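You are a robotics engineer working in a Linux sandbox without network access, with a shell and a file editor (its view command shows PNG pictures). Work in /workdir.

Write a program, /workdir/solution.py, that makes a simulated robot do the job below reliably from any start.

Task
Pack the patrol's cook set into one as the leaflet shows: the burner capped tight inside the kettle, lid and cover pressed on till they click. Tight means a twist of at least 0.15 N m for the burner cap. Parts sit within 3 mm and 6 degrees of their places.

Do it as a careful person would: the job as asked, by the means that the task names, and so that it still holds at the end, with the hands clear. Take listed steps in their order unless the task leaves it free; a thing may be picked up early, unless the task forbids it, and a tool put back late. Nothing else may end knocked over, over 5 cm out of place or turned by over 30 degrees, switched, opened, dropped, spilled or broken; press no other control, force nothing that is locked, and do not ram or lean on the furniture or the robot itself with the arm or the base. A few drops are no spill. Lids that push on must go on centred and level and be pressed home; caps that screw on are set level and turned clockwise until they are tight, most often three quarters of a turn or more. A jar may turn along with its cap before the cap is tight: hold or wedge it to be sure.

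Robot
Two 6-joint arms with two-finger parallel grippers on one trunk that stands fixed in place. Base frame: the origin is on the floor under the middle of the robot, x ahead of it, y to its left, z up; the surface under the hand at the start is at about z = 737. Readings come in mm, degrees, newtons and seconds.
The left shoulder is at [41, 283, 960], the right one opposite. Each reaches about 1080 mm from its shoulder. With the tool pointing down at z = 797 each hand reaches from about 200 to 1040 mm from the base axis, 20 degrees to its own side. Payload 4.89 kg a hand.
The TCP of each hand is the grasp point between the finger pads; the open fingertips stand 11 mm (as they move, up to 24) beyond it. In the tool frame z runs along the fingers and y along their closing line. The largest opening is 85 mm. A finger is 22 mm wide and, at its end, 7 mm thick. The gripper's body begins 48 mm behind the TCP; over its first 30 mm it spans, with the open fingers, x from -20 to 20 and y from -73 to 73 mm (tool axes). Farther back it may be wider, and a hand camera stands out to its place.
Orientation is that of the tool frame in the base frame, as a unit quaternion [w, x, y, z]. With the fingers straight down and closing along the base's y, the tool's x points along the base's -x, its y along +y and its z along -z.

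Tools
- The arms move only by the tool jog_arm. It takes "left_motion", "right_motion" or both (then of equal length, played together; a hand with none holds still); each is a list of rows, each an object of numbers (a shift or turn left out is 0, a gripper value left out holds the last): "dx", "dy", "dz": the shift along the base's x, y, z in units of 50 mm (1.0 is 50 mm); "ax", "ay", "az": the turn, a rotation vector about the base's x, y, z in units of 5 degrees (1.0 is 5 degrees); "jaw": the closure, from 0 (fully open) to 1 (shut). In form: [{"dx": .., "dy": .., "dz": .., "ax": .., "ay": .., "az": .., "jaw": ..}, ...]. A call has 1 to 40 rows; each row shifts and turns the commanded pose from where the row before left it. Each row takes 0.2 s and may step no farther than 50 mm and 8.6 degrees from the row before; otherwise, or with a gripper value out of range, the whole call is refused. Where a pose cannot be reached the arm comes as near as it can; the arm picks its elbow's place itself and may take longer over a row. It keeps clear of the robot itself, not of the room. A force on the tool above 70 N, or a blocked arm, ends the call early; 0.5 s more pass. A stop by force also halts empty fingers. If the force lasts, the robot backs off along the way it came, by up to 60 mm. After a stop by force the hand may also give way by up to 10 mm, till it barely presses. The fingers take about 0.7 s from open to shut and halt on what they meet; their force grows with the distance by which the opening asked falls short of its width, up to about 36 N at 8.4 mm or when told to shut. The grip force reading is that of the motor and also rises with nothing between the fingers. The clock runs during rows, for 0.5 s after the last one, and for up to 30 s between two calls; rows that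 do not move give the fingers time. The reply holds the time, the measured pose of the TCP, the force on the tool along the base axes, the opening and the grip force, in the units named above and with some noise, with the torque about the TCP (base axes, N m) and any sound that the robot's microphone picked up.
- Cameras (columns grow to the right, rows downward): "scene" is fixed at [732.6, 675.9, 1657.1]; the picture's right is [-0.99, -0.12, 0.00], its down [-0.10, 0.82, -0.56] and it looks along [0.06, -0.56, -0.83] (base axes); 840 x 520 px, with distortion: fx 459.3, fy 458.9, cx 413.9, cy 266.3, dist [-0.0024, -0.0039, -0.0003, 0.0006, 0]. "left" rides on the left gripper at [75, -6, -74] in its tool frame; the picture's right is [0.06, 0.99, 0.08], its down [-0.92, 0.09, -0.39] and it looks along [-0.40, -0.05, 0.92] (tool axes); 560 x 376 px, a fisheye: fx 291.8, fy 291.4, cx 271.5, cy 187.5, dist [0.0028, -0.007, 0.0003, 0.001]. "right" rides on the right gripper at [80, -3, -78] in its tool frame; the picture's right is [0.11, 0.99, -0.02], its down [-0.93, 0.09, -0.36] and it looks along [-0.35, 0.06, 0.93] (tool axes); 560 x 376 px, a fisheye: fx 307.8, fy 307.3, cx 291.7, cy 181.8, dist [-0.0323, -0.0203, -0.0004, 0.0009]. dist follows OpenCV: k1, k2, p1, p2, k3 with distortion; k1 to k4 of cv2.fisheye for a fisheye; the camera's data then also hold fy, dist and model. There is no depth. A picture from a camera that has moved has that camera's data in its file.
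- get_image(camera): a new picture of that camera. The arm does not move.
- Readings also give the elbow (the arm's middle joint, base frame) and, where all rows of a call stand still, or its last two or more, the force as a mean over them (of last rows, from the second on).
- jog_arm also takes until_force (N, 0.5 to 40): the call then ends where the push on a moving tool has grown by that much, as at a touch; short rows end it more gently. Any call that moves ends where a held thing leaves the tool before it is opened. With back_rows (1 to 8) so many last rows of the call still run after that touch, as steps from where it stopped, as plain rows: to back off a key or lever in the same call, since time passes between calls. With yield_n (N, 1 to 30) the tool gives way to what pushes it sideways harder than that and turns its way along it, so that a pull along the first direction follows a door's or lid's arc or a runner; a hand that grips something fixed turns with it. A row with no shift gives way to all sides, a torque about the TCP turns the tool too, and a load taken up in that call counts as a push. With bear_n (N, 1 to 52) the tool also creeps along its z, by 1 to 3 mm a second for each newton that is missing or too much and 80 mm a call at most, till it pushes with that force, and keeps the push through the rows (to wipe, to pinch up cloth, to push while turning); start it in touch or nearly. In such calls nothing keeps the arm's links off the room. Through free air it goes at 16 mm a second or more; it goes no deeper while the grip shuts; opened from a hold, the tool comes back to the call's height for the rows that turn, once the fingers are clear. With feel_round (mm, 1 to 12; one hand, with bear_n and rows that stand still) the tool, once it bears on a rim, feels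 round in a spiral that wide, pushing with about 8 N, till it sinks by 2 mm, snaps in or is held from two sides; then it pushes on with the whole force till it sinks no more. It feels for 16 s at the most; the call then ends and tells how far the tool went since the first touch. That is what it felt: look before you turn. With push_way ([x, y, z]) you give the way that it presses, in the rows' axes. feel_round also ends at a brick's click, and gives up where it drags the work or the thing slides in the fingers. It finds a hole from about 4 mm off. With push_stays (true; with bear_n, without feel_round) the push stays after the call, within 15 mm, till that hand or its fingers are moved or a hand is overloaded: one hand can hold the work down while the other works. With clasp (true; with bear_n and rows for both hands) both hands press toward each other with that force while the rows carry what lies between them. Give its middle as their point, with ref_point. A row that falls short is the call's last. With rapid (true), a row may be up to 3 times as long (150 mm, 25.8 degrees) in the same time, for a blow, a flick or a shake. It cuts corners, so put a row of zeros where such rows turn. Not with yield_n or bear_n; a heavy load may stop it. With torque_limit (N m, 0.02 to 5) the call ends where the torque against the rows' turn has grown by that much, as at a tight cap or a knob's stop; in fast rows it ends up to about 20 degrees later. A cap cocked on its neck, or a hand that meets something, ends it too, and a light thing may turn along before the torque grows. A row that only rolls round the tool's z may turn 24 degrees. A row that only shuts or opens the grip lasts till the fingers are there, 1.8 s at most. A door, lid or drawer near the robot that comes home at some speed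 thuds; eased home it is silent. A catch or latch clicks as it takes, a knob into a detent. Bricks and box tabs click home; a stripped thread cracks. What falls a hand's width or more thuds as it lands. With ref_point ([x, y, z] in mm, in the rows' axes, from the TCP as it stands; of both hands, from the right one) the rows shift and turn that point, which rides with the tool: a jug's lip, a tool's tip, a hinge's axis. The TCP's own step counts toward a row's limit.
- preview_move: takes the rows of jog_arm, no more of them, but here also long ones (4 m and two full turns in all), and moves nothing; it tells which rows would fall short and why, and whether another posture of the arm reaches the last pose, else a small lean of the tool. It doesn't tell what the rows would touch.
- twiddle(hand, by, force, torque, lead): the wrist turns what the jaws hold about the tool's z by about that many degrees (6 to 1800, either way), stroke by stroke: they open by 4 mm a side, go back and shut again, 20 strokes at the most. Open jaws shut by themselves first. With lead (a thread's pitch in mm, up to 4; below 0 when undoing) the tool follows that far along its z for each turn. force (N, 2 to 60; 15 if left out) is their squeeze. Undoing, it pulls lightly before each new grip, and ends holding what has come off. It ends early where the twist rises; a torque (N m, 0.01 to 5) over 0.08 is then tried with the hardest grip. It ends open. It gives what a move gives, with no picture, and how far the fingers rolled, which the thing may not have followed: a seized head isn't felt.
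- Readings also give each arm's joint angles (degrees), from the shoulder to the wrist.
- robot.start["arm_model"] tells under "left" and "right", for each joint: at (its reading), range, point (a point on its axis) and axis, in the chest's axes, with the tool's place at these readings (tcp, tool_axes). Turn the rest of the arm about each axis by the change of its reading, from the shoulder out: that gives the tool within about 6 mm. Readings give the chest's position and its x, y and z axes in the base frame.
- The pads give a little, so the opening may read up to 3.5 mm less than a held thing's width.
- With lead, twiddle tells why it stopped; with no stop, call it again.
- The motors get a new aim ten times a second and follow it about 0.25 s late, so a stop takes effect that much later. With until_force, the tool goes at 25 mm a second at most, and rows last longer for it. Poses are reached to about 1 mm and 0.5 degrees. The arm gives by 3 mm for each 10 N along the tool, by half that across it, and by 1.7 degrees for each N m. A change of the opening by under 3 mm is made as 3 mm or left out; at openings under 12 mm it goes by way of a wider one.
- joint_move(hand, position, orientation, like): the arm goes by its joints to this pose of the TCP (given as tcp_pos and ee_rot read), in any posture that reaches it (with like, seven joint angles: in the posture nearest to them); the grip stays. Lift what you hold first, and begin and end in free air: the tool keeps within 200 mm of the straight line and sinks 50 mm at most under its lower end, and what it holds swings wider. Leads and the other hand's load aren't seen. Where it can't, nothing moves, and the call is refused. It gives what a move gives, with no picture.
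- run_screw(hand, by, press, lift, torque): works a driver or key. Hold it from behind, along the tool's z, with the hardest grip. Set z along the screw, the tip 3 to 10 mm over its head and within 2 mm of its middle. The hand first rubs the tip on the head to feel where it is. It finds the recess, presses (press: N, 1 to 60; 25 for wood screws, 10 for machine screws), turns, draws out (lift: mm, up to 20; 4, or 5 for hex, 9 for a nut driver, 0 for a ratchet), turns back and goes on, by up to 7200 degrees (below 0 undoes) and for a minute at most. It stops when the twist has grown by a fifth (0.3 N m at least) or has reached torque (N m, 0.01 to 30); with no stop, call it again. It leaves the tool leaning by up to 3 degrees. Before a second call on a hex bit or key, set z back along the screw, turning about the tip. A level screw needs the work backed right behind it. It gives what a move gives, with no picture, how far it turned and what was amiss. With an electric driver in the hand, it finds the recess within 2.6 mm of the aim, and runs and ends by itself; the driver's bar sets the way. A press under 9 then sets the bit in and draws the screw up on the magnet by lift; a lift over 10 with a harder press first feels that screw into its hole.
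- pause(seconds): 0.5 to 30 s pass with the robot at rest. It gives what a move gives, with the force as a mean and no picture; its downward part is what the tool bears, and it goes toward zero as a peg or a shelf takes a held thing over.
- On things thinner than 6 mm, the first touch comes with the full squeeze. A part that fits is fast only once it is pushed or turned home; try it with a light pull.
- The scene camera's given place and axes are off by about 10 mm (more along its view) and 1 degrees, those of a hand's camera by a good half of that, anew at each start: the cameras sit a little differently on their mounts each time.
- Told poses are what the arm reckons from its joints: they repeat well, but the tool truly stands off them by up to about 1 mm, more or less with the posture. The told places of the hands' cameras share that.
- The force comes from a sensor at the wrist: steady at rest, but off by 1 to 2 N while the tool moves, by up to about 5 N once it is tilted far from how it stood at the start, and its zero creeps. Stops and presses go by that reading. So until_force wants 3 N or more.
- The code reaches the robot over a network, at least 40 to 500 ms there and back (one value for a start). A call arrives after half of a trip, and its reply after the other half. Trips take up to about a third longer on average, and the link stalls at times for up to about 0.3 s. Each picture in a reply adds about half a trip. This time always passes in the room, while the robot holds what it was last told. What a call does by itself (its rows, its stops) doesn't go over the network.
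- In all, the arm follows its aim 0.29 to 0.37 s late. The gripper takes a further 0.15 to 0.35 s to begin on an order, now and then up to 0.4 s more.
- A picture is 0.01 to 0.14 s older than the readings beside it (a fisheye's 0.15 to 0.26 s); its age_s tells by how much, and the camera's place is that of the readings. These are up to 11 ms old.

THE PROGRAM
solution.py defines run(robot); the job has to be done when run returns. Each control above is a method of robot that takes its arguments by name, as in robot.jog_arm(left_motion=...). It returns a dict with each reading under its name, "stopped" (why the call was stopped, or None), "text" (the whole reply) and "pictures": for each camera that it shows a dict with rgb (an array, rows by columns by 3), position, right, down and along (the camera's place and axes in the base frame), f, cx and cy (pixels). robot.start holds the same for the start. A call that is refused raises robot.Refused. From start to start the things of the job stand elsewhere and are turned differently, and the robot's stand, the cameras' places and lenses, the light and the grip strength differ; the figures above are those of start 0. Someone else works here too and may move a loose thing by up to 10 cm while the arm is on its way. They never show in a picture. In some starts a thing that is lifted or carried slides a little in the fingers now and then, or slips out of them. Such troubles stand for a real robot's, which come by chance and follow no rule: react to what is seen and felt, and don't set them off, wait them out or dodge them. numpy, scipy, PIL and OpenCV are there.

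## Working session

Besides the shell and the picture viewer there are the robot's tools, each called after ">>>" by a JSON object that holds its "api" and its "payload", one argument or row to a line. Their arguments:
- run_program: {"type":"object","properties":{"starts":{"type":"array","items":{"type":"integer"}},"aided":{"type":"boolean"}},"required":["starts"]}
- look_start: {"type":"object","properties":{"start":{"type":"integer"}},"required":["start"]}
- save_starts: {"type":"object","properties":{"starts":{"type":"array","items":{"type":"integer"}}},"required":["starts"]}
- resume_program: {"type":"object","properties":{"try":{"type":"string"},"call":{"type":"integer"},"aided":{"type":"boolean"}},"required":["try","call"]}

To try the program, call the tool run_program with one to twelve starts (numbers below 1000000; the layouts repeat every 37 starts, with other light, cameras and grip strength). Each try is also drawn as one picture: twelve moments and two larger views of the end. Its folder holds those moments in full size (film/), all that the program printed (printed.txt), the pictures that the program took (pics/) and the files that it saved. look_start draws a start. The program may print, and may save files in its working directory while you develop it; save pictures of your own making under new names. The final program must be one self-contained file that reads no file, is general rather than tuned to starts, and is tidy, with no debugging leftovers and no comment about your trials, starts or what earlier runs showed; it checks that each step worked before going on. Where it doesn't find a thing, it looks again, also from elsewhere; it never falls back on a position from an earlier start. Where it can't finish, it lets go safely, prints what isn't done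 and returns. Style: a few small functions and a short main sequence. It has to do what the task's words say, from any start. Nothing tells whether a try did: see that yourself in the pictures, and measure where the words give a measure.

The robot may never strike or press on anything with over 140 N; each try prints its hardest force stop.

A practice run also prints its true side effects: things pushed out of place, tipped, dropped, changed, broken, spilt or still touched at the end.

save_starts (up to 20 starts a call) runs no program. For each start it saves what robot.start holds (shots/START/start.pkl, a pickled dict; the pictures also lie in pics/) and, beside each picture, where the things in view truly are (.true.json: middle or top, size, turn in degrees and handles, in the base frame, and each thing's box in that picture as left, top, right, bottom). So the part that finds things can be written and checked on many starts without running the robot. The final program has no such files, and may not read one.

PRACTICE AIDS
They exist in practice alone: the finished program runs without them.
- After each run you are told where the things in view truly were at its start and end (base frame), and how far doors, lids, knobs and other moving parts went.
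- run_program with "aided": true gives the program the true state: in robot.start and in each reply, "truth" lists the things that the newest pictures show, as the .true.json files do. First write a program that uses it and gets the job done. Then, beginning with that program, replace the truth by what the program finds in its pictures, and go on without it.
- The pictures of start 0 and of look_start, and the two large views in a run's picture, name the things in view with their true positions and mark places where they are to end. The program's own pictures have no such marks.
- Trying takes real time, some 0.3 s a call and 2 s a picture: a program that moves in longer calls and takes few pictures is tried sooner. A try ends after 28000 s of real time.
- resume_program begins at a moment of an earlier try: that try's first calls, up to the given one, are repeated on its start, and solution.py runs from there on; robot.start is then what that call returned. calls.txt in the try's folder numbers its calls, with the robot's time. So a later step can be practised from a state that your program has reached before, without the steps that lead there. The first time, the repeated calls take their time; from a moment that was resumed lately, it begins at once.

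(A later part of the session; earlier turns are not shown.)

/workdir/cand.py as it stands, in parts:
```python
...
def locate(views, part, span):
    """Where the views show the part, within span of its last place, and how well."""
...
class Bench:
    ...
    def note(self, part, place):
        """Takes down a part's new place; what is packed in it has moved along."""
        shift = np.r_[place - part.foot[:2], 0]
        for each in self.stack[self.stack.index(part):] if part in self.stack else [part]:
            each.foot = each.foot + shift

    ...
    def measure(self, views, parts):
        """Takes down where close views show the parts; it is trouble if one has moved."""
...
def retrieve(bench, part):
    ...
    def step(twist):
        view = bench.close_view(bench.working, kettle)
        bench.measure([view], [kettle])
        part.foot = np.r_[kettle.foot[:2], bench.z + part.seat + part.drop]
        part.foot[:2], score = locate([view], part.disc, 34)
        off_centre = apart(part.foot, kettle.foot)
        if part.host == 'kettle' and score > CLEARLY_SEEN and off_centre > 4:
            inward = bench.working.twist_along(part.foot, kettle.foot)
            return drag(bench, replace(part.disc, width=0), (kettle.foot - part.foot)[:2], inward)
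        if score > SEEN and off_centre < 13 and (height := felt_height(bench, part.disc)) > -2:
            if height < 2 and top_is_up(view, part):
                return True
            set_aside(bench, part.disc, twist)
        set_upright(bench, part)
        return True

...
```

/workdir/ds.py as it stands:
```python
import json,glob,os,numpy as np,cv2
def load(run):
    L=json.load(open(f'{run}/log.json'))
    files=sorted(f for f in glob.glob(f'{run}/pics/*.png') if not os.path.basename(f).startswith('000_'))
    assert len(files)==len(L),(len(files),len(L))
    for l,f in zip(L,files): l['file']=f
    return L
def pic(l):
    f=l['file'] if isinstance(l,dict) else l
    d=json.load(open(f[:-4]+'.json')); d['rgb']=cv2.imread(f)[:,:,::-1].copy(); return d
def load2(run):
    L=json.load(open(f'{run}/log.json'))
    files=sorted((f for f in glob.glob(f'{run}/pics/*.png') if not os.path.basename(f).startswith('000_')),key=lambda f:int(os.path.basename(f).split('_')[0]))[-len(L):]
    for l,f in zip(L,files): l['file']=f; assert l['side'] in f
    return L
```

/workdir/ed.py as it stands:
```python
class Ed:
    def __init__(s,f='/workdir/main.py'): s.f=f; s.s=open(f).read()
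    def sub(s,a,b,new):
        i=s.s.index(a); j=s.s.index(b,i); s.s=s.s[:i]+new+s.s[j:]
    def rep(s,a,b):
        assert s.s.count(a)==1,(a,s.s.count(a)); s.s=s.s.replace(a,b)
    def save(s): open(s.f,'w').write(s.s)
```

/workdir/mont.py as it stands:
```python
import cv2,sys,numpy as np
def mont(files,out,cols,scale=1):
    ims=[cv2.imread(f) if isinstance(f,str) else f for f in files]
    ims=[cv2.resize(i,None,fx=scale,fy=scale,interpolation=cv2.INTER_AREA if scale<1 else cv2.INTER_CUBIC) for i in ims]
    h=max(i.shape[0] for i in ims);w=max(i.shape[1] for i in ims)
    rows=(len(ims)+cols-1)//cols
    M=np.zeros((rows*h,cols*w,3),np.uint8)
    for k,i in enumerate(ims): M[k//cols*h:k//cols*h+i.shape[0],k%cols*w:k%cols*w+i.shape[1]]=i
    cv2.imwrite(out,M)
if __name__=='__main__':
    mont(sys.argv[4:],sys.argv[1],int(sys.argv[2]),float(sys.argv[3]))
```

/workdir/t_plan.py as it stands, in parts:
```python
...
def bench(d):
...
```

```bash
cd /workdir && head -70 runs/101_start224/trace.txt | cut -c1-200; cat exp/dr.py
```

```text
> pack(burner, None)
  > persist(<burner [648.0, -255.6, 736.9]>)
    > sits_home(<burner [648.0, -255.6, 736.9]>)
    < sits_home False 
    > choose_grasp([left,right], <burner [648.0, -255.6, 736.9]>, 6.85, 0)
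    < choose_grasp Grasp(right,<burner [648.0, -255.6, 736.9]>,6.85,40,-1,0) 
    > check_way(right, [647.98, -255.56, 736.95], [697.05, -139.81, 752.02])
      #1 452.9s R 9 [-123.6, -77.6, 208.8, 1.1, -9.9, -12.5] [85.0]  -> [639.8, -198.2, 1081.3] F [-0.1, 0.9, 0.2] Tz 0.01 gap 85.3  
      #2 picture 1 right
      > locate([], <burner [648.0, -255.6, 736.9]>, 8)
      < locate [[647.92, -255.65],0.46] ERR [-0.1, -0.6] tilt 0 z [736.0, 760.0]
      > locate([], <simmer ring [559.6, -230.0, 736.9]>, 8)
      < locate [[559.4, -230.04],0.80] ERR [0.4, -0.0] tilt 0 z [736.0, 749.0]
      > locate([], <cover [782.8, 38.4, 736.9]>, 8)
      < locate [[782.75, 38.63],0.52] ERR [0.7, -0.4] tilt 0 z [736.0, 809.0]
    < check_way  
    > confirm(right, <kettle [697.1, -139.8, 752.0]>)
      > close_view(right, <kettle [697.1, -139.8, 752.0]>)
        #3 455.6s R 9 [124.2, 78.1, -208.5, -1.1, 9.6, 12.8] [85.0]  -> [763.4, -119.1, 872.9] F [-0.7, 0.7, 0.0] Tz 0.0 gap 85.3  
        #4 picture 2 right
      < close_view  
      > locate([], <kettle [697.1, -139.8, 752.0]>, 8)
      < locate [[697.14, -139.62],0.76] ERR [0.1, -0.6] tilt 0 z [751.0, 809.0]
    < confirm  
    > confirm(right, <burner [648.0, -255.6, 736.9]>)
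      > close_view(right, <burner [648.0, -255.6, 736.9]>)
        #5 457.7s R 6 [-32.1, -126.9, -23.5, 1.5, -9.8, -9.7] [85.0]  -> [731.7, -246.2, 850.0] F [0.0, 0.8, 0.2] Tz -0.01 gap 85.3  
        #6 picture 3 right
      < close_view  
      > locate([], <burner [648.0, -255.6, 736.9]>, 8)
      < locate [[648.21, -255.42],0.52] ERR [0.2, -0.4] tilt 0 z [736.0, 760.0]
    < confirm  
    > transfer(Grasp(right,<burner [648.2, -255.4, 736.9]>,6.85,40,-1,0), [697.14, -139.62, 755.78])
      > grip(Grasp(right,<burner [648.2, -255.4, 736.9]>,6.85,40,-1,0))
        #7 460.0s R 7 [-83.5, -9.1, -4.4, -0.1, -0.0, 39.9] [53.1]  -> [648.4, -254.9, 844.7] F [0.0, 0.9, 0.1] Tz -0.01 gap 53.0  
        #8 461.6s R 4 [-0.1, -0.3, -54.7, -0.1, -0.1, -0.0]   -> [648.1, -255.2, 790.0] F [-0.4, 0.7, 0.1] Tz 0.0 gap 53.0  
        #9 picture 4 right
        > locate([], <burner [648.2, -255.4, 736.9]>, 12)
        < locate [[648.22, -255.41],0.54] ERR [0.2, -0.4] tilt 0 z [736.0, 760.0]
        #10 463.6s R 6 [0.1, -0.1, -13.7, 0.1, 0.1, -0.0]  {'until_force': 3.5} -> [648.3, -255.3, 776.3] F [-0.1, 0.5, 0.3] Tz 0.01 gap 53.0  
        #11 465.8s R 4 [0, 0, 0, 0, 0, 0] [0.0]  -> [648.5, -255.4, 776.7] F [-0.2, 0.5, 0.7] Tz -0.01 gap 39.1  
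      < grip  
      > seen_slide(Grasp(right,<burner [648.2, -255.4, 736.9]>,6.85,40,-1,0))
        #12 picture 5 right
      < seen_slide [-0.07, -0.53, 2.22, 0.93, -1.57] true [648.0, -255.0, 748.0] tilt 0 z [736.0, 760.0]
      > carry(Grasp(right,<burner [648.2, -255.4, 736.9]>,6.85,40,-1,0), [697.14, -139.62, 755.78], 15)
        #13 469.8s R 15 [41.9, 99.2, 88.5, -0.2, 0.0, 8.4] [48.1]  -> [690.4, -155.9, 864.6] F [-0.6, 0.3, -0.2] Tz -0.02 gap 47.9  
      < carry  
      #14 picture 6 right
      #15 472.2s R 4 [0, 0, 0, 0, 0, 0] [0.0]  -> [690.4, -155.9, 864.7] F [-0.5, 0.3, -0.2] Tz -0.02 gap 0.0  
      > retrieve(<burner [648.2, -255.4, 736.9]>)
        > persist(<burner [648.2, -255.4, 736.9]>)
          > close_view(right, <kettle [697.1, -139.6, 752.0]>)
            #16 474.8s R 9 [73.8, 36.2, 8.5, -4.9, 8.1, -38.7] [85.0]  -> [763.5, -120.1, 873.1] F [-0.5, 0.7, 0.3] Tz 0.01 gap 85.3  
            #17 picture 7 right
          < close_view  
          > locate([], <kettle [697.1, -139.6, 752.0]>, 8)
          < locate [[701.7, -135.06],-0.50] ERR [4.7, 3.9] tilt 0 z [751.0, 809.0]
          > look_round()
            #18 476.3s R 3 [0.0, 0.0, 13.8, 0.0, 0.0, 0.0]   -> [763.7, -120.0, 886.9] F [-0.5, 1.0, -0.2] Tz -0.01 gap 85.3  
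            #19 480.2s R 16 [-283.8, -520.1, 150.0, 1.0, -9.6, -12.9]   -> [478.9, -639.7, 1037.1] F [-0.5, 0.6, 0.4] Tz 0.02 gap 85.3  
            #20 483.9s L 15 [90.6, -489.2, 45.5, -0.1, -0.2, 0.1] [85.0]  -> [570.2, 150.3, 1082.2] F [-0.4, 0.3, -0.7] Tz 0.0 gap 85.3  
            #21 picture 8 left
            #22 486.0s L 6 [139.9, -30.2, -0.1, -0.1, -0.1, 0.1] [85.0]  -> [710.2, 120.4, 1082.0] F [-0.5, 0.3, -0.3] Tz 0.0 gap 85.3  
            #23 picture 9 left
            #24 488.3s L 7 [159.9, 59.8, -0.0, 0.0, -14.9, 0.1] [85.0]  -> [870.5, 180.4, 1082.3] F [-1.0, -0.1, 0.3] Tz -0.01 gap 85.3  
            #25 picture 10 left
            #26 491.1s L 10 [-0.2, 299.8, -0.2, -0.0, -0.1, 0.1] [85.0]  -> [869.8, 480.6, 1081.8] F [-0.9, -0.4, 0.0] Tz -0.01 gap 85.3  
            #27 picture 11 left
            #28 493.6s L 8 [-199.9, 19.7, 0.1, 0.0, 15.1, -0.2] [85.0]  -> [670.3, 500.2, 1082.0] F [-0.1, -0.1, -0.7] Tz -0.02 gap 85.3  
import sys,json
sys.path.insert(0,'/workdir')
import dev, numpy as np
def take():
    Q=json.load(open('/workdir/exp/queue.json')); C=Q.pop(0); json.dump(Q,open('/workdir/exp/queue.json','w')); return C
def body(m,px):
    C=take(); print(C); names=[p.name for p in m.cook_set()]; k=names.index(C['part'])
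    b=dev.restore(m,px,C['run'],C['call'],k); real=m.carry; p=b.parts[C['part']]; state={'n':0}
    def tell(tag):
        t=px.T[p.name]; kk=px.T['kettle']; print(tag,'seen' if p.name in px.pics[-1]['seen'] else 'UNSEEN',np.subtract(t['centre'][:2],kk['centre'][:2]),'tilt',t['tilt'],'z',np.round(np.subtract(t['foot_top_z'],b.z)),'kettle',kk['centre'],kk['tilt'],f'#{px.n}')
    def carry(bench,g,foot,margin=15):
        if state['n'] or foot[2]<=b.z+1: return real(bench,g,foot,margin)
        state['n']=1; a=g.arm; jog=px.jog_arm
        def staged(**kw):
            rows=kw[a.side+'_motion']; at=a.aim[:2]+np.cumsum([[r.get('dx',0)*50,r.get('dy',0)*50] for r in rows],0)
            i=int(np.argmin(abs(m.apart(at,foot)-C['d']))); rows[i]['jaw']=1-(g.part.width+8)/85; kw[a.side+'_motion']=rows[:i+C.get('on',2)]+[{'dx':0}]*4
            print('opened at',m.apart(at,foot)[i].round()); return jog(**kw)
        px.jog_arm=staged
        try: real(bench,g,foot+np.r_[C.get('aside',[0,0]),0],margin)
        except m.Trouble: pass
        del px.jog_arm; a.aim=a.pose
        if C.get('only'):
            b.close_view(a,b.parts['kettle']); tell('fell'); raise SystemExit
        a.look(); tell('fell'); raise m.Trouble('staged')
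    m.carry=carry
    try: m.pack(b,p.name,m.screw_tight if p.name=='cap' and C.get('screw') else None)
    except SystemExit: return
    except (m.Trouble,m.Hopeless) as e: print('FAILED',e); m.let_go(b.working,22)
    b.close_view(b.working,b.parts['kettle']); tell('end'); b.park()
def run(robot): dev.run(robot,'/workdir/cand.py',body=body)
```

```bash
cd /workdir && python - <<'E'
from ed import Ed
e=Ed('cand.py')
e.rep("        bench.measure([view], [kettle])\n","        bench.note(kettle, locate([view], replace(kettle, rings=kettle.rims), 8)[0])\n")
e.save()
E
cp exp/dr.py solution.py
echo '[{"run":"068_start224","call":196,"part":"burner","d":40,"on":2}]' > exp/queue.json; grep -n "def retrieve" -A24 cand.py
```

```text
991:def retrieve(bench, part):
992-    """Looks for a part that has slipped. Unless it fell upright into its seat, it is righted on the table."""
993-    def step(twist):
994-        view = bench.close_view(bench.working, kettle)
995-        bench.note(kettle, locate([view], replace(kettle, rings=kettle.rims), 8)[0])
996-        part.foot = np.r_[kettle.foot[:2], bench.z + part.seat + part.drop]
997-        part.foot[:2], score = locate([view], part.disc, 34)
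998-        off_centre = apart(part.foot, kettle.foot)
999-        if part.host == 'kettle' and score > CLEARLY_SEEN and off_centre > 4:
1000-            inward = bench.working.twist_along(part.foot, kettle.foot)
1001-            return drag(bench, replace(part.disc, width=0), (kettle.foot - part.foot)[:2], inward)
1002-        if score > SEEN and off_centre < 13 and (height := felt_height(bench, part.disc)) > -2:
1003-            if height < 2 and top_is_up(view, part):
1004-                return True
1005-            set_aside(bench, part.disc, twist)
1006-        set_upright(bench, part)
1007-        return True
1008-
1009-    kettle = bench.parts['kettle']
1010-    if kettle in bench.stack:
1011-        persist(bench, part, step)
1012-    else:
1013-        set_upright(bench, part)
1014-
1015-
```

>>> {"api": "resume_program", "payload": {
  "try": "068_start224",
  "call": 196,
  "aided": true
}}

```text
start 224: the program ran to its end; ended at 886 s after 228 calls; force stops 0; side effects: none; picture: runs/102_start224/film.png
truly, at the start (base frame, mm): cooker stand middle [780.0, -187.0, 759.0], turned -113.0 degrees; large billy middle [749.0, -401.0, 761.0], turned -92.0 degrees; medium billy middle [573.0, -368.0, 763.0], turned 66.0 degrees; small billy middle [612.0, 16.0, 765.0], turned -91.0 degrees; camp kettle middle [661.0, -565.0, 765.0], turned -12.0 degrees; spirit burner middle [648.0, -255.0, 748.0], turned 151.0 degrees; flame ring middle [1002.0, 139.0, 744.0], turned -132.0 degrees; simmer ring middle [559.0, -230.0, 743.0], turned 158.0 degrees; burner cap middle [610.0, 175.0, 746.0], turned -37.0 degrees; camp kettle lid middle [733.0, 226.0, 747.0], turned -100.0 degrees; cooker cover middle [782.0, 39.0, 772.0],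 turned -88.0 degrees
truly, at the end (base frame, mm): cooker stand middle [697.0, -140.0, 759.0], turned -107.0 degrees; large billy middle [697.0, -140.0, 765.0], turned -70.0 degrees; medium billy middle [698.0, -139.0, 771.0], turned 88.0 degrees; small billy middle [697.0, -139.0, 776.0], turned -98.0 degrees; camp kettle middle [696.0, -142.0, 780.0], turned 26.0 degrees; spirit burner middle [697.0, -141.0, 767.0], turned 133.0 degrees; flame ring middle [1002.0, 139.0, 744.0], turned -132.0 degrees; simmer ring middle [559.0, -230.0, 743.0], turned 158.0 degrees; burner cap middle [610.0, 175.0, 746.0], turned -37.0 degrees; camp kettle lid middle [733.0, 226.0, 747.0], turned -100.0 degrees; cooker cover middle [782.0, 39.0, 772.0], turned -88.0 degrees
{'run': '068_start224', 'call': 196, 'part': 'burner', 'd': 40, 'on': 2}
opened at 36.0
fell seen [12. 29.] tilt 172 z [17. 48.] kettle [697.0, -139.0, 780.0] 0 #19
828s #191 burner: staged; trying again
end seen [1. 1.] tilt 0 z [18. 42.] kettle [696.0, -142.0, 780.0] 0 #224
END calls 226 pictures 55 time 886 cpu 38
```

```bash
cd /workdir && echo '[{"run":"068_start220","call":300,"part":"cap","d":14,"on":2},{"run":"068_start220","call":300,"part":"cap","d":30,"on":2},{"run":"068_start220","call":276,"part":"flame ring","d":20,"on":2}]' > exp/queue.json
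```

```text
(no output)
```

>>> {"api": "resume_program", "payload": {
  "try": "068_start220",
  "call": 300,
  "aided": true
}}

```text
start 220: the simulator could not run this start; take another
```

>>> {"api": "resume_program", "payload": {
  "try": "068_start220",
  "call": 300,
  "aided": true
}}

```text
start 220: the program ran to its end; ended at 931 s after 146 calls; force stops 0; side effects: none; picture: runs/104_start220/film.png
truly, at the start (base frame, mm): cooker stand middle [867.0, 30.0, 759.0], turned -91.0 degrees; large billy middle [770.0, -137.0, 761.0], turned -76.0 degrees; medium billy middle [946.0, -127.0, 762.0], turned -45.0 degrees; small billy middle [891.0, -361.0, 764.0], turned -79.0 degrees; camp kettle middle [881.0, 274.0, 764.0], turned 58.0 degrees; spirit burner middle [763.0, 494.0, 747.0], turned 137.0 degrees; flame ring middle [706.0, 36.0, 744.0], turned -118.0 degrees; simmer ring middle [723.0, -29.0, 742.0], turned 51.0 degrees; burner cap middle [624.0, 374.0, 745.0], turned 141.0 degrees; camp kettle lid middle [890.0, 419.0, 746.0], turned -132.0 degrees; cooker cover middle [698.0, 244.0, 772.0], turned -75.0 degrees
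truly, at the end (base frame, mm): cooker stand middle [697.0, 160.0, 759.0], turned -85.0 degrees; large billy middle [697.0, 160.0, 764.0], turned -54.0 degrees; medium billy middle [697.0, 160.0, 770.0], turned -21.0 degrees; small billy middle [697.0, 160.0, 776.0], turned -40.0 degrees; camp kettle middle [698.0, 160.0, 779.0], turned 48.0 degrees; simmer ring middle [723.0, -29.0, 742.0], turned 51.0 degrees; burner cap middle [697.0, 159.0, 784.0], turned -176.0 degrees; camp kettle lid middle [890.0, 419.0, 746.0], turned -132.0 degrees; cooker cover middle [750.0, 369.0, 772.0], turned -64.0 degrees
{'run': '068_start220', 'call': 300, 'part': 'cap', 'd': 30, 'on': 2}
opened at 39.0
fell seen [-56. 147.] tilt 180 z [ 0. 19.] kettle [698.0, 160.0, 779.0] 0 #15
864s #103 cap: staged; trying again
end seen [-1. -1.] tilt 0 z [39. 59.] kettle [698.0, 160.0, 779.0] 0 #142
END calls 144 pictures 43 time 931 cpu 27
```

>>> {"api": "resume_program", "payload": {
  "try": "068_start220",
  "call": 276,
  "aided": true
}}

```text
start 220: the program ran to its end; ended at 706 s after 51 calls; force stops 0; side effects: none; picture: runs/105_start220/film.png
truly, at the start (base frame, mm): cooker stand middle [867.0, 30.0, 759.0], turned -91.0 degrees; large billy middle [770.0, -137.0, 761.0], turned -76.0 degrees; medium billy middle [946.0, -127.0, 762.0], turned -45.0 degrees; small billy middle [891.0, -361.0, 764.0], turned -79.0 degrees; camp kettle middle [881.0, 274.0, 764.0], turned 58.0 degrees; spirit burner middle [763.0, 494.0, 747.0], turned 137.0 degrees; flame ring middle [706.0, 36.0, 744.0], turned -118.0 degrees; simmer ring middle [723.0, -29.0, 742.0], turned 51.0 degrees; burner cap middle [624.0, 374.0, 745.0], turned 141.0 degrees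; camp kettle lid middle [890.0, 419.0, 746.0], turned -132.0 degrees; cooker cover middle [698.0, 244.0, 772.0], turned -75.0 degrees
truly, at the end (base frame, mm): cooker stand middle [697.0, 160.0, 759.0], turned -85.0 degrees; large billy middle [697.0, 160.0, 764.0], turned -54.0 degrees; medium billy middle [697.0, 160.0, 770.0], turned -21.0 degrees; small billy middle [697.0, 160.0, 776.0], turned -40.0 degrees; camp kettle middle [698.0, 160.0, 779.0], turned 48.0 degrees; spirit burner middle [698.0, 159.0, 766.0], turned 109.0 degrees; flame ring middle [697.0, 158.0, 778.0], turned -110.0 degrees; simmer ring middle [723.0, -29.0, 742.0], turned 51.0 degrees; burner cap middle [624.0, 374.0, 745.0], turned 141.0 degrees; camp kettle lid middle [890.0, 419.0, 746.0], turned -132.0 degrees; cooker cover middle [750.0, 369.0, 772.0], turned -64.0 degrees
{'run': '068_start220', 'call': 276, 'part': 'flame ring', 'd': 20, 'on': 2}
opened at 18.0
fell seen [-1. -2.] tilt 0 z [34. 51.] kettle [698.0, 160.0, 779.0] 0 #19
678s #30 flame ring: staged; trying again
end seen [-1. -2.] tilt 0 z [34. 51.] kettle [698.0, 160.0, 779.0] 0 #47
END calls 49 pictures 11 time 706 cpu 1
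```

```bash
cd /workdir && ls runs/103* ; tail -5 runs/103*/printed.txt; echo '[{"run":"068_start220","call":300,"part":"cap","d":12,"on":2},{"run":"068_start220","call":300,"part":"cap","d":6,"on":2,"aside":[6,0]}]' > exp/queue.json
```

```text
__pycache__
main_used.py
pics
printed.txt
solution.py
trace.txt
{'run': '068_start220', 'call': 300, 'part': 'cap', 'd': 14, 'on': 2}
opened at 20.0
fell seen [-12.  29.] tilt 90 z [21. 72.] kettle [698.0, 160.0, 779.0] 0 #14
```

>>> {"api": "resume_program", "payload": {
  "try": "068_start220",
  "call": 300,
  "aided": true
}}

```text
start 220: the program ran to its end; ended at 1260 s after 332 calls; force stops 0; side effects: none; picture: runs/106_start220/film.png
truly, at the start (base frame, mm): cooker stand middle [867.0, 30.0, 759.0], turned -91.0 degrees; large billy middle [770.0, -137.0, 761.0], turned -76.0 degrees; medium billy middle [946.0, -127.0, 762.0], turned -45.0 degrees; small billy middle [891.0, -361.0, 764.0], turned -79.0 degrees; camp kettle middle [881.0, 274.0, 764.0], turned 58.0 degrees; spirit burner middle [763.0, 494.0, 747.0], turned 137.0 degrees; flame ring middle [706.0, 36.0, 744.0], turned -118.0 degrees; simmer ring middle [723.0, -29.0, 742.0], turned 51.0 degrees; burner cap middle [624.0, 374.0, 745.0], turned 141.0 degrees; camp kettle lid middle [890.0, 419.0, 746.0], turned -132.0 degrees; cooker cover middle [698.0, 244.0, 772.0], turned -75.0 degrees
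truly, at the end (base frame, mm): cooker stand middle [697.0, 160.0, 759.0], turned -85.0 degrees; large billy middle [697.0, 160.0, 764.0], turned -54.0 degrees; medium billy middle [697.0, 160.0, 770.0], turned -21.0 degrees; small billy middle [697.0, 160.0, 776.0], turned -40.0 degrees; camp kettle middle [697.0, 159.0, 779.0], turned 48.0 degrees; flame ring middle [699.0, 156.0, 777.0], turned -96.0 degrees; simmer ring middle [723.0, -29.0, 742.0], turned 51.0 degrees; burner cap middle [673.0, 179.0, 781.0], turned 43.0 degrees; camp kettle lid middle [890.0, 419.0, 746.0], turned -132.0 degrees; cooker cover middle [750.0, 369.0, 772.0], turned -64.0 degrees
{'run': '068_start220', 'call': 300, 'part': 'cap', 'd': 12, 'on': 2}
opened at 20.0
fell seen [-12.  20.] tilt 39 z [50. 97.] kettle [698.0, 160.0, 779.0] 0 #14
741s #51 cap: it was not seen after its fall; trying again
795s #80 cap: it was not seen after its fall; trying again
848s #109 cap: it was not seen after its fall; trying again
901s #138 cap: it was not seen after its fall; trying again
968s #169 cap: it was not seen after its fall; trying again
1010s #199 cap: it was not seen after its fall; trying again
1078s #231 cap: it was not seen after its fall; trying again
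1116s #259 cap: it was not seen after its fall; trying again
1184s #290 cap: it was not seen after its fall; trying again
1226s #320 cap: it was not seen after its fall; trying again
FAILED the cap would not go to its place
end seen [-24.  20.] tilt 92 z [17. 74.] kettle [697.0, 159.0, 779.0] 0 #328
END calls 330 pictures 132 time 1260 cpu 127
```

>>> {"api": "resume_program", "payload": {
  "try": "068_start220",
  "call": 300,
  "aided": true
}}

```text
start 220: the program ran to its end; ended at 885 s after 136 calls; force stops 0; side effects: none; picture: runs/107_start220/film.png
truly, at the start (base frame, mm): cooker stand middle [867.0, 30.0, 759.0], turned -91.0 degrees; large billy middle [770.0, -137.0, 761.0], turned -76.0 degrees; medium billy middle [946.0, -127.0, 762.0], turned -45.0 degrees; small billy middle [891.0, -361.0, 764.0], turned -79.0 degrees; camp kettle middle [881.0, 274.0, 764.0], turned 58.0 degrees; spirit burner middle [763.0, 494.0, 747.0], turned 137.0 degrees; flame ring middle [706.0, 36.0, 744.0], turned -118.0 degrees; simmer ring middle [723.0, -29.0, 742.0], turned 51.0 degrees; burner cap middle [624.0, 374.0, 745.0], turned 141.0 degrees; camp kettle lid middle [890.0, 419.0, 746.0], turned -132.0 degrees; cooker cover middle [698.0, 244.0, 772.0], turned -75.0 degrees
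truly, at the end (base frame, mm): cooker stand middle [697.0, 160.0, 759.0], turned -85.0 degrees; large billy middle [697.0, 160.0, 764.0], turned -54.0 degrees; medium billy middle [697.0, 160.0, 770.0], turned -21.0 degrees; small billy middle [697.0, 160.0, 776.0], turned -40.0 degrees; camp kettle middle [699.0, 161.0, 779.0], turned 48.0 degrees; simmer ring middle [723.0, -29.0, 742.0], turned 51.0 degrees; burner cap middle [700.0, 162.0, 784.0], turned 159.0 degrees; camp kettle lid middle [890.0, 419.0, 746.0], turned -132.0 degrees; cooker cover middle [750.0, 369.0, 772.0], turned -64.0 degrees
{'run': '068_start220', 'call': 300, 'part': 'cap', 'd': 6, 'on': 2, 'aside': [6, 0]}
opened at 6.0
fell seen [5. 3.] tilt 16 z [33. 65.] kettle [698.0, 160.0, 779.0] 0 #24
838s #105 cap: staged; trying again
end seen [1. 1.] tilt 0 z [39. 59.] kettle [699.0, 161.0, 779.0] 0 #132
END calls 134 pictures 36 time 885 cpu 15
```

```bash
cd /workdir && awk 'length>120{print FILENAME": "FNR": "length}' cand.py; python -m pyflakes cand.py 2>&1 | head; cp cand.py main.py; cp cand.py exp/main_v11.py; cp cand.py solution.py
```

```text
python3.13: No module named pyflakes
```

>>> {"api": "run_program", "payload": {
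  "starts": [241,242,243,244,245,246,247,248,249,250,251,252]
}}

```text
start 241: the program ran to its end; ended at 1112 s after 588 calls; force stops 0; side effects: none; picture: runs/108_start241/film.png
truly, at the start (base frame, mm): cooker stand middle [734.0, 3.0, 763.0], turned -79.0 degrees; large billy middle [814.0, -194.0, 765.0], turned -104.0 degrees; medium billy middle [764.0, -451.0, 767.0], turned 137.0 degrees; small billy middle [616.0, -281.0, 769.0], turned 75.0 degrees; camp kettle middle [599.0, 221.0, 769.0], turned 98.0 degrees; spirit burner middle [566.0, 15.0, 751.0], turned 94.0 degrees; flame ring middle [515.0, 377.0, 747.0], turned 92.0 degrees; simmer ring middle [586.0, 435.0, 745.0], turned -78.0 degrees; burner cap middle [576.0, 336.0, 748.0], turned -84.0 degrees; camp kettle lid middle [712.0, 411.0, 750.0], turned 19.0 degrees; cooker cover middle [792.0, 209.0, 776.0], turned -89.0 degrees
truly, at the end (base frame, mm): cooker stand middle [735.0, 3.0, 763.0], turned -79.0 degrees; large billy middle [734.0, 3.0, 768.0], turned -90.0 degrees; cooker cover middle [735.0, 3.0, 819.0], turned -106.0 degrees
simmer ring: stopped in row 21 (left hand): the held thing left the tool; the commanded pose is now the measured one; trying again

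start 242: the program ran to its end; ended at 1155 s after 550 calls; force stops 0; side effects: none; picture: runs/108_start242/film.png
truly, at the start (base frame, mm): cooker stand middle [939.0, 25.0, 767.0], turned 117.0 degrees; large billy middle [879.0, -417.0, 769.0], turned 104.0 degrees; medium billy middle [675.0, 182.0, 771.0], turned 145.0 degrees; small billy middle [913.0, -169.0, 773.0], turned 103.0 degrees; camp kettle middle [749.0, -242.0, 773.0], turned 64.0 degrees; spirit burner middle [824.0, 97.0, 756.0], turned -25.0 degrees; flame ring middle [658.0, 355.0, 752.0], turned 174.0 degrees; simmer ring middle [684.0, -68.0, 751.0], turned -86.0 degrees; burner cap middle [620.0, 452.0, 754.0], turned 160.0 degrees; camp kettle lid middle [907.0, 474.0, 755.0], turned -172.0 degrees; cooker cover middle [899.0, 239.0, 780.0], turned -106.0 degrees
truly, at the end (base frame, mm): cooker stand middle [803.0, -20.0, 767.0], turned 111.0 degrees; large billy middle [803.0, -21.0, 773.0], turned 133.0 degrees; cooker cover middle [803.0, -20.0, 821.0], turned -125.0 degrees
stand: the medium billy was not where it had been; trying again

start 243: the program ran to its end; ended at 1104 s after 541 calls; force stops 0; side effects: none; picture: runs/108_start243/film.png
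truly, at the start (base frame, mm): cooker stand middle [794.0, -138.0, 771.0], turned -102.0 degrees; large billy middle [823.0, -363.0, 773.0], turned -91.0 degrees; medium billy middle [667.0, 60.0, 775.0], turned -6.0 degrees; small billy middle [578.0, -499.0, 777.0], turned -98.0 degrees; camp kettle middle [639.0, -334.0, 777.0], turned -18.0 degrees; spirit burner middle [713.0, 185.0, 760.0], turned -114.0 degrees; flame ring middle [581.0, -40.0, 756.0], turned -123.0 degrees; simmer ring middle [611.0, -130.0, 754.0], turned -41.0 degrees; burner cap middle [802.0, 377.0, 757.0], turned -96.0 degrees; camp kettle lid middle [934.0, 290.0, 758.0], turned -178.0 degrees; cooker cover middle [840.0, 95.0, 784.0], turned -90.0 degrees
truly, at the end (base frame, mm): cooker stand middle [751.0, -94.0, 771.0], turned -99.0 degrees; large billy middle [751.0, -95.0, 776.0], turned -69.0 degrees; cooker cover middle [751.0, -94.0, 825.0], turned -105.0 degrees

start 244: the program ran to its end; ended at 1217 s after 549 calls; force stops 0; side effects: none; picture: runs/108_start244/film.png
truly, at the start (base frame, mm): cooker stand middle [823.0, 118.0, 769.0], turned 12.0 degrees; large billy middle [926.0, -139.0, 771.0], turned -69.0 degrees; medium billy middle [777.0, -297.0, 773.0], turned 124.0 degrees; small billy middle [717.0, -121.0, 775.0], turned 77.0 degrees; camp kettle middle [783.0, 349.0, 775.0], turned 165.0 degrees; spirit burner middle [550.0, 345.0, 757.0], turned 23.0 degrees; flame ring middle [499.0, 442.0, 754.0], turned 35.0 degrees; simmer ring middle [624.0, 376.0, 752.0], turned -68.0 degrees; burner cap middle [658.0, 63.0, 755.0], turned 166.0 degrees; camp kettle lid middle [686.0, 535.0, 756.0], turned -23.0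 degrees; cooker cover middle [619.0, 218.0, 782.0], turned 104.0 degrees
truly, at the end (base frame, mm): cooker stand middle [787.0, 48.0, 769.0], turned 7.0 degrees; large billy middle [788.0, 46.0, 775.0], turned -54.0 degrees; cooker cover middle [787.0, 48.0, 825.0], turned 93.0 degrees

start 245: the program ran to its end; ended at 1162 s after 607 calls; force stops 0; side effects: none; picture: runs/108_start245/film.png
truly, at the start (base frame, mm): cooker stand middle [785.0, -247.0, 770.0], turned -95.0 degrees; large billy middle [666.0, -31.0, 772.0], turned 168.0 degrees; medium billy middle [578.0, -551.0, 774.0], turned -104.0 degrees; small billy middle [626.0, -392.0, 776.0], turned -108.0 degrees; camp kettle middle [806.0, -466.0, 776.0], turned 55.0 degrees; spirit burner middle [637.0, -249.0, 758.0], turned 20.0 degrees; flame ring middle [734.0, 77.0, 754.0], turned 77.0 degrees; simmer ring middle [575.0, -201.0, 752.0], turned -172.0 degrees; burner cap middle [708.0, 167.0, 756.0], turned 138.0 degrees; camp kettle lid middle [924.0, 124.0, 757.0], turned 3.0 degrees; cooker cover middle [852.0, -18.0, 784.0], turned -87.0 degrees
truly, at the end (base frame, mm): cooker stand middle [661.0, -88.0, 770.0], turned -81.0 degrees; large billy middle [661.0, -88.0, 776.0], turned 165.0 degrees; cooker cover middle [661.0, -88.0, 827.0], turned -92.0 degrees

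start 246: the program ran to its end; ended at 1247 s after 571 calls; force stops 0; side effects: none; picture: runs/108_start246/film.png
truly, at the start (base frame, mm): cooker stand middle [831.0, -174.0, 770.0], turned 78.0 degrees; large billy middle [703.0, -355.0, 772.0], turned -91.0 degrees; medium billy middle [863.0, -400.0, 774.0], turned 68.0 degrees; small billy middle [679.0, -9.0, 776.0], turned -105.0 degrees; camp kettle middle [643.0, -618.0, 776.0], turned 178.0 degrees; spirit burner middle [760.0, 291.0, 758.0], turned -86.0 degrees; flame ring middle [727.0, 172.0, 754.0], turned -51.0 degrees; simmer ring middle [638.0, -154.0, 752.0], turned 29.0 degrees; burner cap middle [741.0, 386.0, 755.0], turned 134.0 degrees; camp kettle lid middle [923.0, 283.0, 757.0], turned -33.0 degrees; cooker cover middle [852.0, 61.0, 783.0], turned -91.0 degrees
truly, at the end (base frame, mm): cooker stand middle [661.0, -169.0, 770.0], turned 80.0 degrees; large billy middle [662.0, -169.0, 776.0], turned -74.0 degrees; cooker cover middle [661.0, -169.0, 825.0], turned -110.0 degrees

start 247: the program ran to its end; ended at 1253 s after 638 calls; force stops 0; side effects: none; picture: runs/108_start247/film.png
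truly, at the start (base frame, mm): cooker stand middle [847.0, -17.0, 754.0], turned -97.0 degrees; large billy middle [889.0, -250.0, 755.0], turned -90.0 degrees; medium billy middle [708.0, -244.0, 757.0], turned -131.0 degrees; small billy middle [720.0, 156.0, 759.0], turned 20.0 degrees; camp kettle middle [747.0, -507.0, 759.0], turned 99.0 degrees; spirit burner middle [874.0, 442.0, 742.0], turned -117.0 degrees; flame ring middle [790.0, 252.0, 739.0], turned 35.0 degrees; simmer ring middle [701.0, 265.0, 737.0], turned -58.0 degrees; burner cap middle [669.0, -57.0, 740.0], turned 81.0 degrees; camp kettle lid middle [978.0, 364.0, 741.0], turned -98.0 degrees; cooker cover middle [934.0, 194.0, 766.0], turned -76.0 degrees
truly, at the end (base frame, mm): cooker stand middle [794.0, -5.0, 754.0], turned -94.0 degrees; large billy middle [794.0, -4.0, 759.0], turned -72.0 degrees; cooker cover middle [794.0, -5.0, 807.0], turned -90.0 degrees

start 248: the program ran to its end; ended at 1465 s after 709 calls; force stops 0; side effects: none; picture: runs/108_start248/film.png
truly, at the start (base frame, mm): cooker stand middle [901.0, -235.0, 762.0], turned -81.0 degrees; large billy middle [740.0, -51.0, 764.0], turned -101.0 degrees; medium billy middle [868.0, -473.0, 766.0], turned -87.0 degrees; small billy middle [1001.0, -42.0, 767.0], turned 67.0 degrees; camp kettle middle [717.0, -435.0, 767.0], turned 31.0 degrees; spirit burner middle [764.0, -322.0, 750.0], turned 170.0 degrees; flame ring middle [761.0, 176.0, 746.0], turned 1.0 degrees; simmer ring middle [856.0, 116.0, 744.0], turned 109.0 degrees; burner cap middle [745.0, -244.0, 747.0], turned 174.0 degrees; camp kettle lid middle [949.0, 222.0, 749.0], turned 140.0 degrees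; cooker cover middle [678.0, -682.0, 775.0], turned -95.0 degrees
truly, at the end (base frame, mm): cooker stand middle [757.0, -6.0, 762.0], turned -62.0 degrees; large billy middle [758.0, -6.0, 767.0], turned -102.0 degrees; medium billy middle [758.0, -5.0, 773.0], turned -54.0 degrees; small billy middle [758.0, -5.0, 779.0], turned 74.0 degrees; camp kettle middle [758.0, -4.0, 783.0], turned 61.0 degrees; camp kettle lid middle [758.0, -4.0, 819.0], turned 122.0 degrees; cooker cover middle [757.0, -6.0, 817.0], turned -39.0 degrees
medium billy: stopped in row 5 (right hand): the held thing left the tool; the commanded pose is now the measured one; trying again

start 249: the program ran to its end; ended at 1091 s after 536 calls; force stops 0; side effects: none; picture: runs/108_start249/film.png
truly, at the start (base frame, mm): cooker stand middle [807.0, -33.0, 767.0], turned -76.0 degrees; large billy middle [850.0, 177.0, 769.0], turned 173.0 degrees; medium billy middle [885.0, -283.0, 771.0], turned -168.0 degrees; small billy middle [669.0, -433.0, 773.0], turned 173.0 degrees; camp kettle middle [677.0, -221.0, 773.0], turned -2.0 degrees; spirit burner middle [661.0, 447.0, 756.0], turned -143.0 degrees; flame ring middle [679.0, -62.0, 752.0], turned -132.0 degrees; simmer ring middle [607.0, -76.0, 750.0], turned -110.0 degrees; burner cap middle [675.0, 342.0, 753.0], turned 79.0 degrees; camp kettle lid middle [958.0, 348.0, 754.0], turned 180.0 degrees; cooker cover middle [670.0, 188.0, 780.0], turned -94.0 degrees
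truly, at the end (base frame, mm): cooker stand middle [795.0, -5.0, 767.0], turned -75.0 degrees; large billy middle [795.0, -5.0, 773.0], turned 159.0 degrees; cooker cover middle [795.0, -5.0, 822.0], turned -106.0 degrees

start 250: the program ran to its end; ended at 1120 s after 571 calls; force stops 0; side effects: none; picture: runs/108_start250/film.png
truly, at the start (base frame, mm): cooker stand middle [784.0, 28.0, 761.0], turned -84.0 degrees; large billy middle [974.0, -241.0, 763.0], turned 96.0 degrees; medium billy middle [690.0, 224.0, 765.0], turned 104.0 degrees; small billy middle [762.0, -190.0, 767.0], turned -14.0 degrees; camp kettle middle [873.0, 279.0, 767.0], turned -159.0 degrees; spirit burner middle [706.0, 381.0, 750.0], turned 5.0 degrees; flame ring middle [645.0, -27.0, 746.0], turned -105.0 degrees; simmer ring middle [743.0, 476.0, 744.0], turned 116.0 degrees; burner cap middle [638.0, 96.0, 747.0], turned 146.0 degrees; camp kettle lid middle [918.0, 485.0, 748.0], turned 128.0 degrees; cooker cover middle [766.0, -421.0, 775.0], turned -107.0 degrees
truly, at the end (base frame, mm): cooker stand middle [784.0, 27.0, 761.0], turned -84.0 degrees; large billy middle [784.0, 28.0, 767.0], turned 115.0 degrees; medium billy middle [784.0, 28.0, 773.0], turned 89.0 degrees; small billy middle [783.0, 27.0, 779.0], turned -2.0 degrees; camp kettle middle [783.0, 27.0, 782.0], turned 180.0 degrees; camp kettle lid middle [783.0, 27.0, 818.0], turned 96.0 degrees; cooker cover middle [784.0, 27.0, 817.0], turned -73.0 degrees

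start 251: the program ran to its end; ended at 1203 s after 596 calls; force stops 0; side effects: none; picture: runs/108_start251/film.png
truly, at the start (base frame, mm): cooker stand middle [888.0, 60.0, 760.0], turned 163.0 degrees; large billy middle [712.0, -350.0, 762.0], turned -72.0 degrees; medium billy middle [915.0, -349.0, 764.0], turned 75.0 degrees; small billy middle [848.0, -109.0, 766.0], turned -82.0 degrees; camp kettle middle [683.0, 237.0, 766.0], turned -72.0 degrees; spirit burner middle [650.0, 347.0, 748.0], turned -179.0 degrees; flame ring middle [723.0, 384.0, 744.0], turned 119.0 degrees; simmer ring middle [638.0, 590.0, 742.0], turned 139.0 degrees; burner cap middle [713.0, 65.0, 746.0], turned -107.0 degrees; camp kettle lid middle [925.0, 534.0, 747.0], turned 6.0 degrees; cooker cover middle [898.0, 325.0, 774.0], turned -103.0 degrees
truly, at the end (base frame, mm): cooker stand middle [737.0, 39.0, 760.0], turned 160.0 degrees; large billy middle [738.0, 40.0, 766.0], turned -40.0 degrees; cooker cover middle [737.0, 39.0, 817.0], turned -125.0 degrees
medium billy: it has moved; trying again
medium billy: the medium billy was not where it had been; trying again

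start 252: the program ran to its end; ended at 1155 s after 587 calls; force stops 0; side effects: none; picture: runs/108_start252/film.png
truly, at the start (base frame, mm): cooker stand middle [805.0, -103.0, 761.0], turned -99.0 degrees; large billy middle [895.0, 76.0, 763.0], turned 159.0 degrees; medium billy middle [761.0, -289.0, 765.0], turned 2.0 degrees; small billy middle [583.0, -304.0, 767.0], turned -103.0 degrees; camp kettle middle [690.0, -492.0, 767.0], turned 82.0 degrees; spirit burner middle [771.0, 397.0, 750.0], turned 56.0 degrees; flame ring middle [923.0, 209.0, 746.0], turned -129.0 degrees; simmer ring middle [643.0, -126.0, 744.0], turned -119.0 degrees; burner cap middle [694.0, 15.0, 747.0], turned 174.0 degrees; camp kettle lid middle [904.0, 315.0, 748.0], turned -8.0 degrees; cooker cover middle [697.0, 143.0, 775.0], turned -109.0 degrees
truly, at the end (base frame, mm): cooker stand middle [667.0, -125.0, 761.0], turned -100.0 degrees; large billy middle [668.0, -125.0, 767.0], turned 141.0 degrees; cooker cover middle [667.0, -125.0, 817.0], turned -133.0 degrees
cover: stopped in row 7 (left hand): the held thing left the tool; the commanded pose is now the measured one; trying again
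cover: the cover was not where it had been; trying again
```

```bash
cd /workdir && cat audit.py && timeout 570 python audit.py 108
```

```text
"""Measures a finished try from its saved pictures alone."""
import sys,glob,os,json,pickle,numpy as np,cv2,main as m
from dataclasses import replace
from ds import pic
from mont import mont
def audit(d):
    F=sorted((f for f in glob.glob(d+'/pics/*.png') if not os.path.basename(f).startswith('000_')),key=lambda f:int(os.path.basename(f).split('_')[0]))
    class Rb: start=pickle.load(open('shots/0/start.pkl','rb'))
    b=m.Bench(Rb); V=lambda f: m.View(pic(f),b.arms['right' in os.path.basename(f)].camera_error)
    views=[V(f) for f in F[:12]]; P=b.parts; parts=list(P.values())
    dis=[P[n] for n in('stand','cover','lid','simmer ring','flame ring')]
    miss=b.find(views,dis,slack=4); b.calibrate(views,[p for p in dis if p not in miss],10,(8,8,6,6,4,4,3,2,2)); b.find(views,parts)
    b.calibrate(views+[V(f) for f in F[12:22]],parts,10,(10,8,6,4,3,2,2,1.5,1.5,1,1))
    pos=[np.array(json.load(open(f[:-4]+'.json'))['position']) for f in F]; end=pos[-1]
    near=[f for f,p in zip(F,pos) if m.apart(p,end)<15][::-1]
    def loc(v,n,at,span=8):
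        v=v if isinstance(v,list) else [v]
        p=P[n]; p.foot=np.r_[at[:2],b.z+p.seat-(1.8 if n=='cover' else 3 if n=='cap' else 0)]
        if n=='stand': return m.locate([w.filtered(p.tint) for w in v],replace(p,rings=[(*max(p.rings)[:2],-1)],tint=m.ANY),span)
        return m.locate(v,replace(p,rings=p.rims),span)
    out=[];ims=[]; it=iter(near)
    for top,ref,names in (('cover',None,[]),('lid','stand',['large billy','medium billy','small billy','lid']),('simmer ring','kettle',['simmer ring']),('cap','kettle',['cap']),('flame ring','kettle',['flame ring'])):
        for f in it:
            v=V(f); at,s=loc(v,top,v.position)
            if s>.3 and (top!='cap' or loc(v,'simmer ring',at)[1]<.25): break
        else: out.append(f'NO {top}'); break
        c=v.project(np.r_[at,b.z+60][None])[0]; ims.append(cv2.resize(cv2.getRectSubPix(cv2.imread(f),(330,330),tuple(map(float,c))),(190,190),interpolation=cv2.INTER_AREA))
        if ref:
            if top=='lid':
                R=[g for g,p in zip(F,pos) if 60<m.apart(p,end)<100 and abs(p[2]-b.z-206)<12][-4:]; v=[V(g) for g in R]; at=loc(v,'lid',at)[0]
            o=loc(v,ref,at)[0]; Q={n:loc(v,n,o,4.5)[0]-o for n in names}
            out+=[f'{n.split()[0]} {np.hypot(*q):.1f}' for n,q in Q.items()]
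            if top=='lid':
                A=np.array([[0,0],*Q.values()]); out.append('|'); lid=Q['lid']
            elif top!='flame ring': out.append(f'(abs {np.hypot(*(Q[top]+lid)):.1f})')
    ims+=[np.zeros((190,190,3),np.uint8)]*(5-len(ims)); im=np.hstack(ims[::-1]); cv2.putText(im,d.split('start')[1],(3,15),0,.55,(0,0,255),2)
    print(d[5:],f"scale {P['stand'].radius/82.8:.3f} cover-stand z should be {55*P['stand'].radius/82.8:.1f} |",*out,flush=True); return im
if __name__=='__main__':
    mont([audit(d) for d in sorted(sum((glob.glob(f'runs/{a}*') for a in sys.argv[1:]),[]))],'v/m.png',2)
108_start241 scale 1.007 cover-stand z should be 55.4 | large 0.6 medium 0.5 small 0.6 lid 1.1 | simmer 1.1 (abs 2.2) cap 0.2 (abs 1.3) flame 0.3
108_start242 scale 0.960 cover-stand z should be 52.8 | large 0.4 medium 0.5 small 1.1 lid 0.3 | simmer 0.7 (abs 0.8) cap 0.8 (abs 0.9) flame 0.6
108_start243 scale 0.975 cover-stand z should be 53.6 | large 0.2 medium 0.4 small 0.6 lid 0.8 | simmer 0.8 (abs 1.2) cap 0.9 (abs 0.2) flame 0.5
108_start244 scale 1.002 cover-stand z should be 55.1 | large 1.0 medium 1.0 small 0.9 lid 0.2 | simmer 0.5 (abs 0.4) cap 1.4 (abs 1.4) flame 0.4
108_start245 scale 1.026 cover-stand z should be 56.4 | large 1.0 medium 0.4 small 0.9 lid 1.0 | simmer 0.4 (abs 0.8) cap 0.4 (abs 1.3) flame 0.4
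108_start246 scale 1.002 cover-stand z should be 55.1 | large 0.6 medium 1.2 small 0.9 lid 0.7 | simmer 0.9 (abs 1.6) cap 0.6 (abs 1.3) flame 1.1
108_start247 scale 0.966 cover-stand z should be 53.1 | large 0.9 medium 0.3 small 1.3 lid 1.2 | simmer 0.9 (abs 1.1) cap 0.3 (abs 1.2) flame 0.1
108_start248 scale 1.008 cover-stand z should be 55.4 | large 0.9 medium 0.9 small 1.2 lid 1.5 | simmer 1.1 (abs 2.4) cap 0.5 (abs 2.0) flame 0.8
108_start249 scale 0.985 cover-stand z should be 54.2 | large 0.3 medium 1.0 small 1.2 lid 0.7 | simmer 0.6 (abs 0.9) cap 0.7 (abs 1.4) flame 0.4
108_start250 scale 1.001 cover-stand z should be 55.0 | large 0.5 medium 0.6 small 1.3 lid 1.3 | simmer 0.6 (abs 1.0) cap 0.6 (abs 1.4) flame 1.4
108_start251 scale 1.026 cover-stand z should be 56.4 | large 0.9 medium 1.0 small 0.2 lid 1.1 | simmer 1.0 (abs 1.7) cap 1.0 (abs 1.7) flame 1.0
108_start252 scale 1.003 cover-stand z should be 55.2 | large 0.6 medium 0.6 small 0.2 lid 0.8 | simmer 0.2 (abs 1.0) cap 0.7 (abs 1.5) flame 0.4
```

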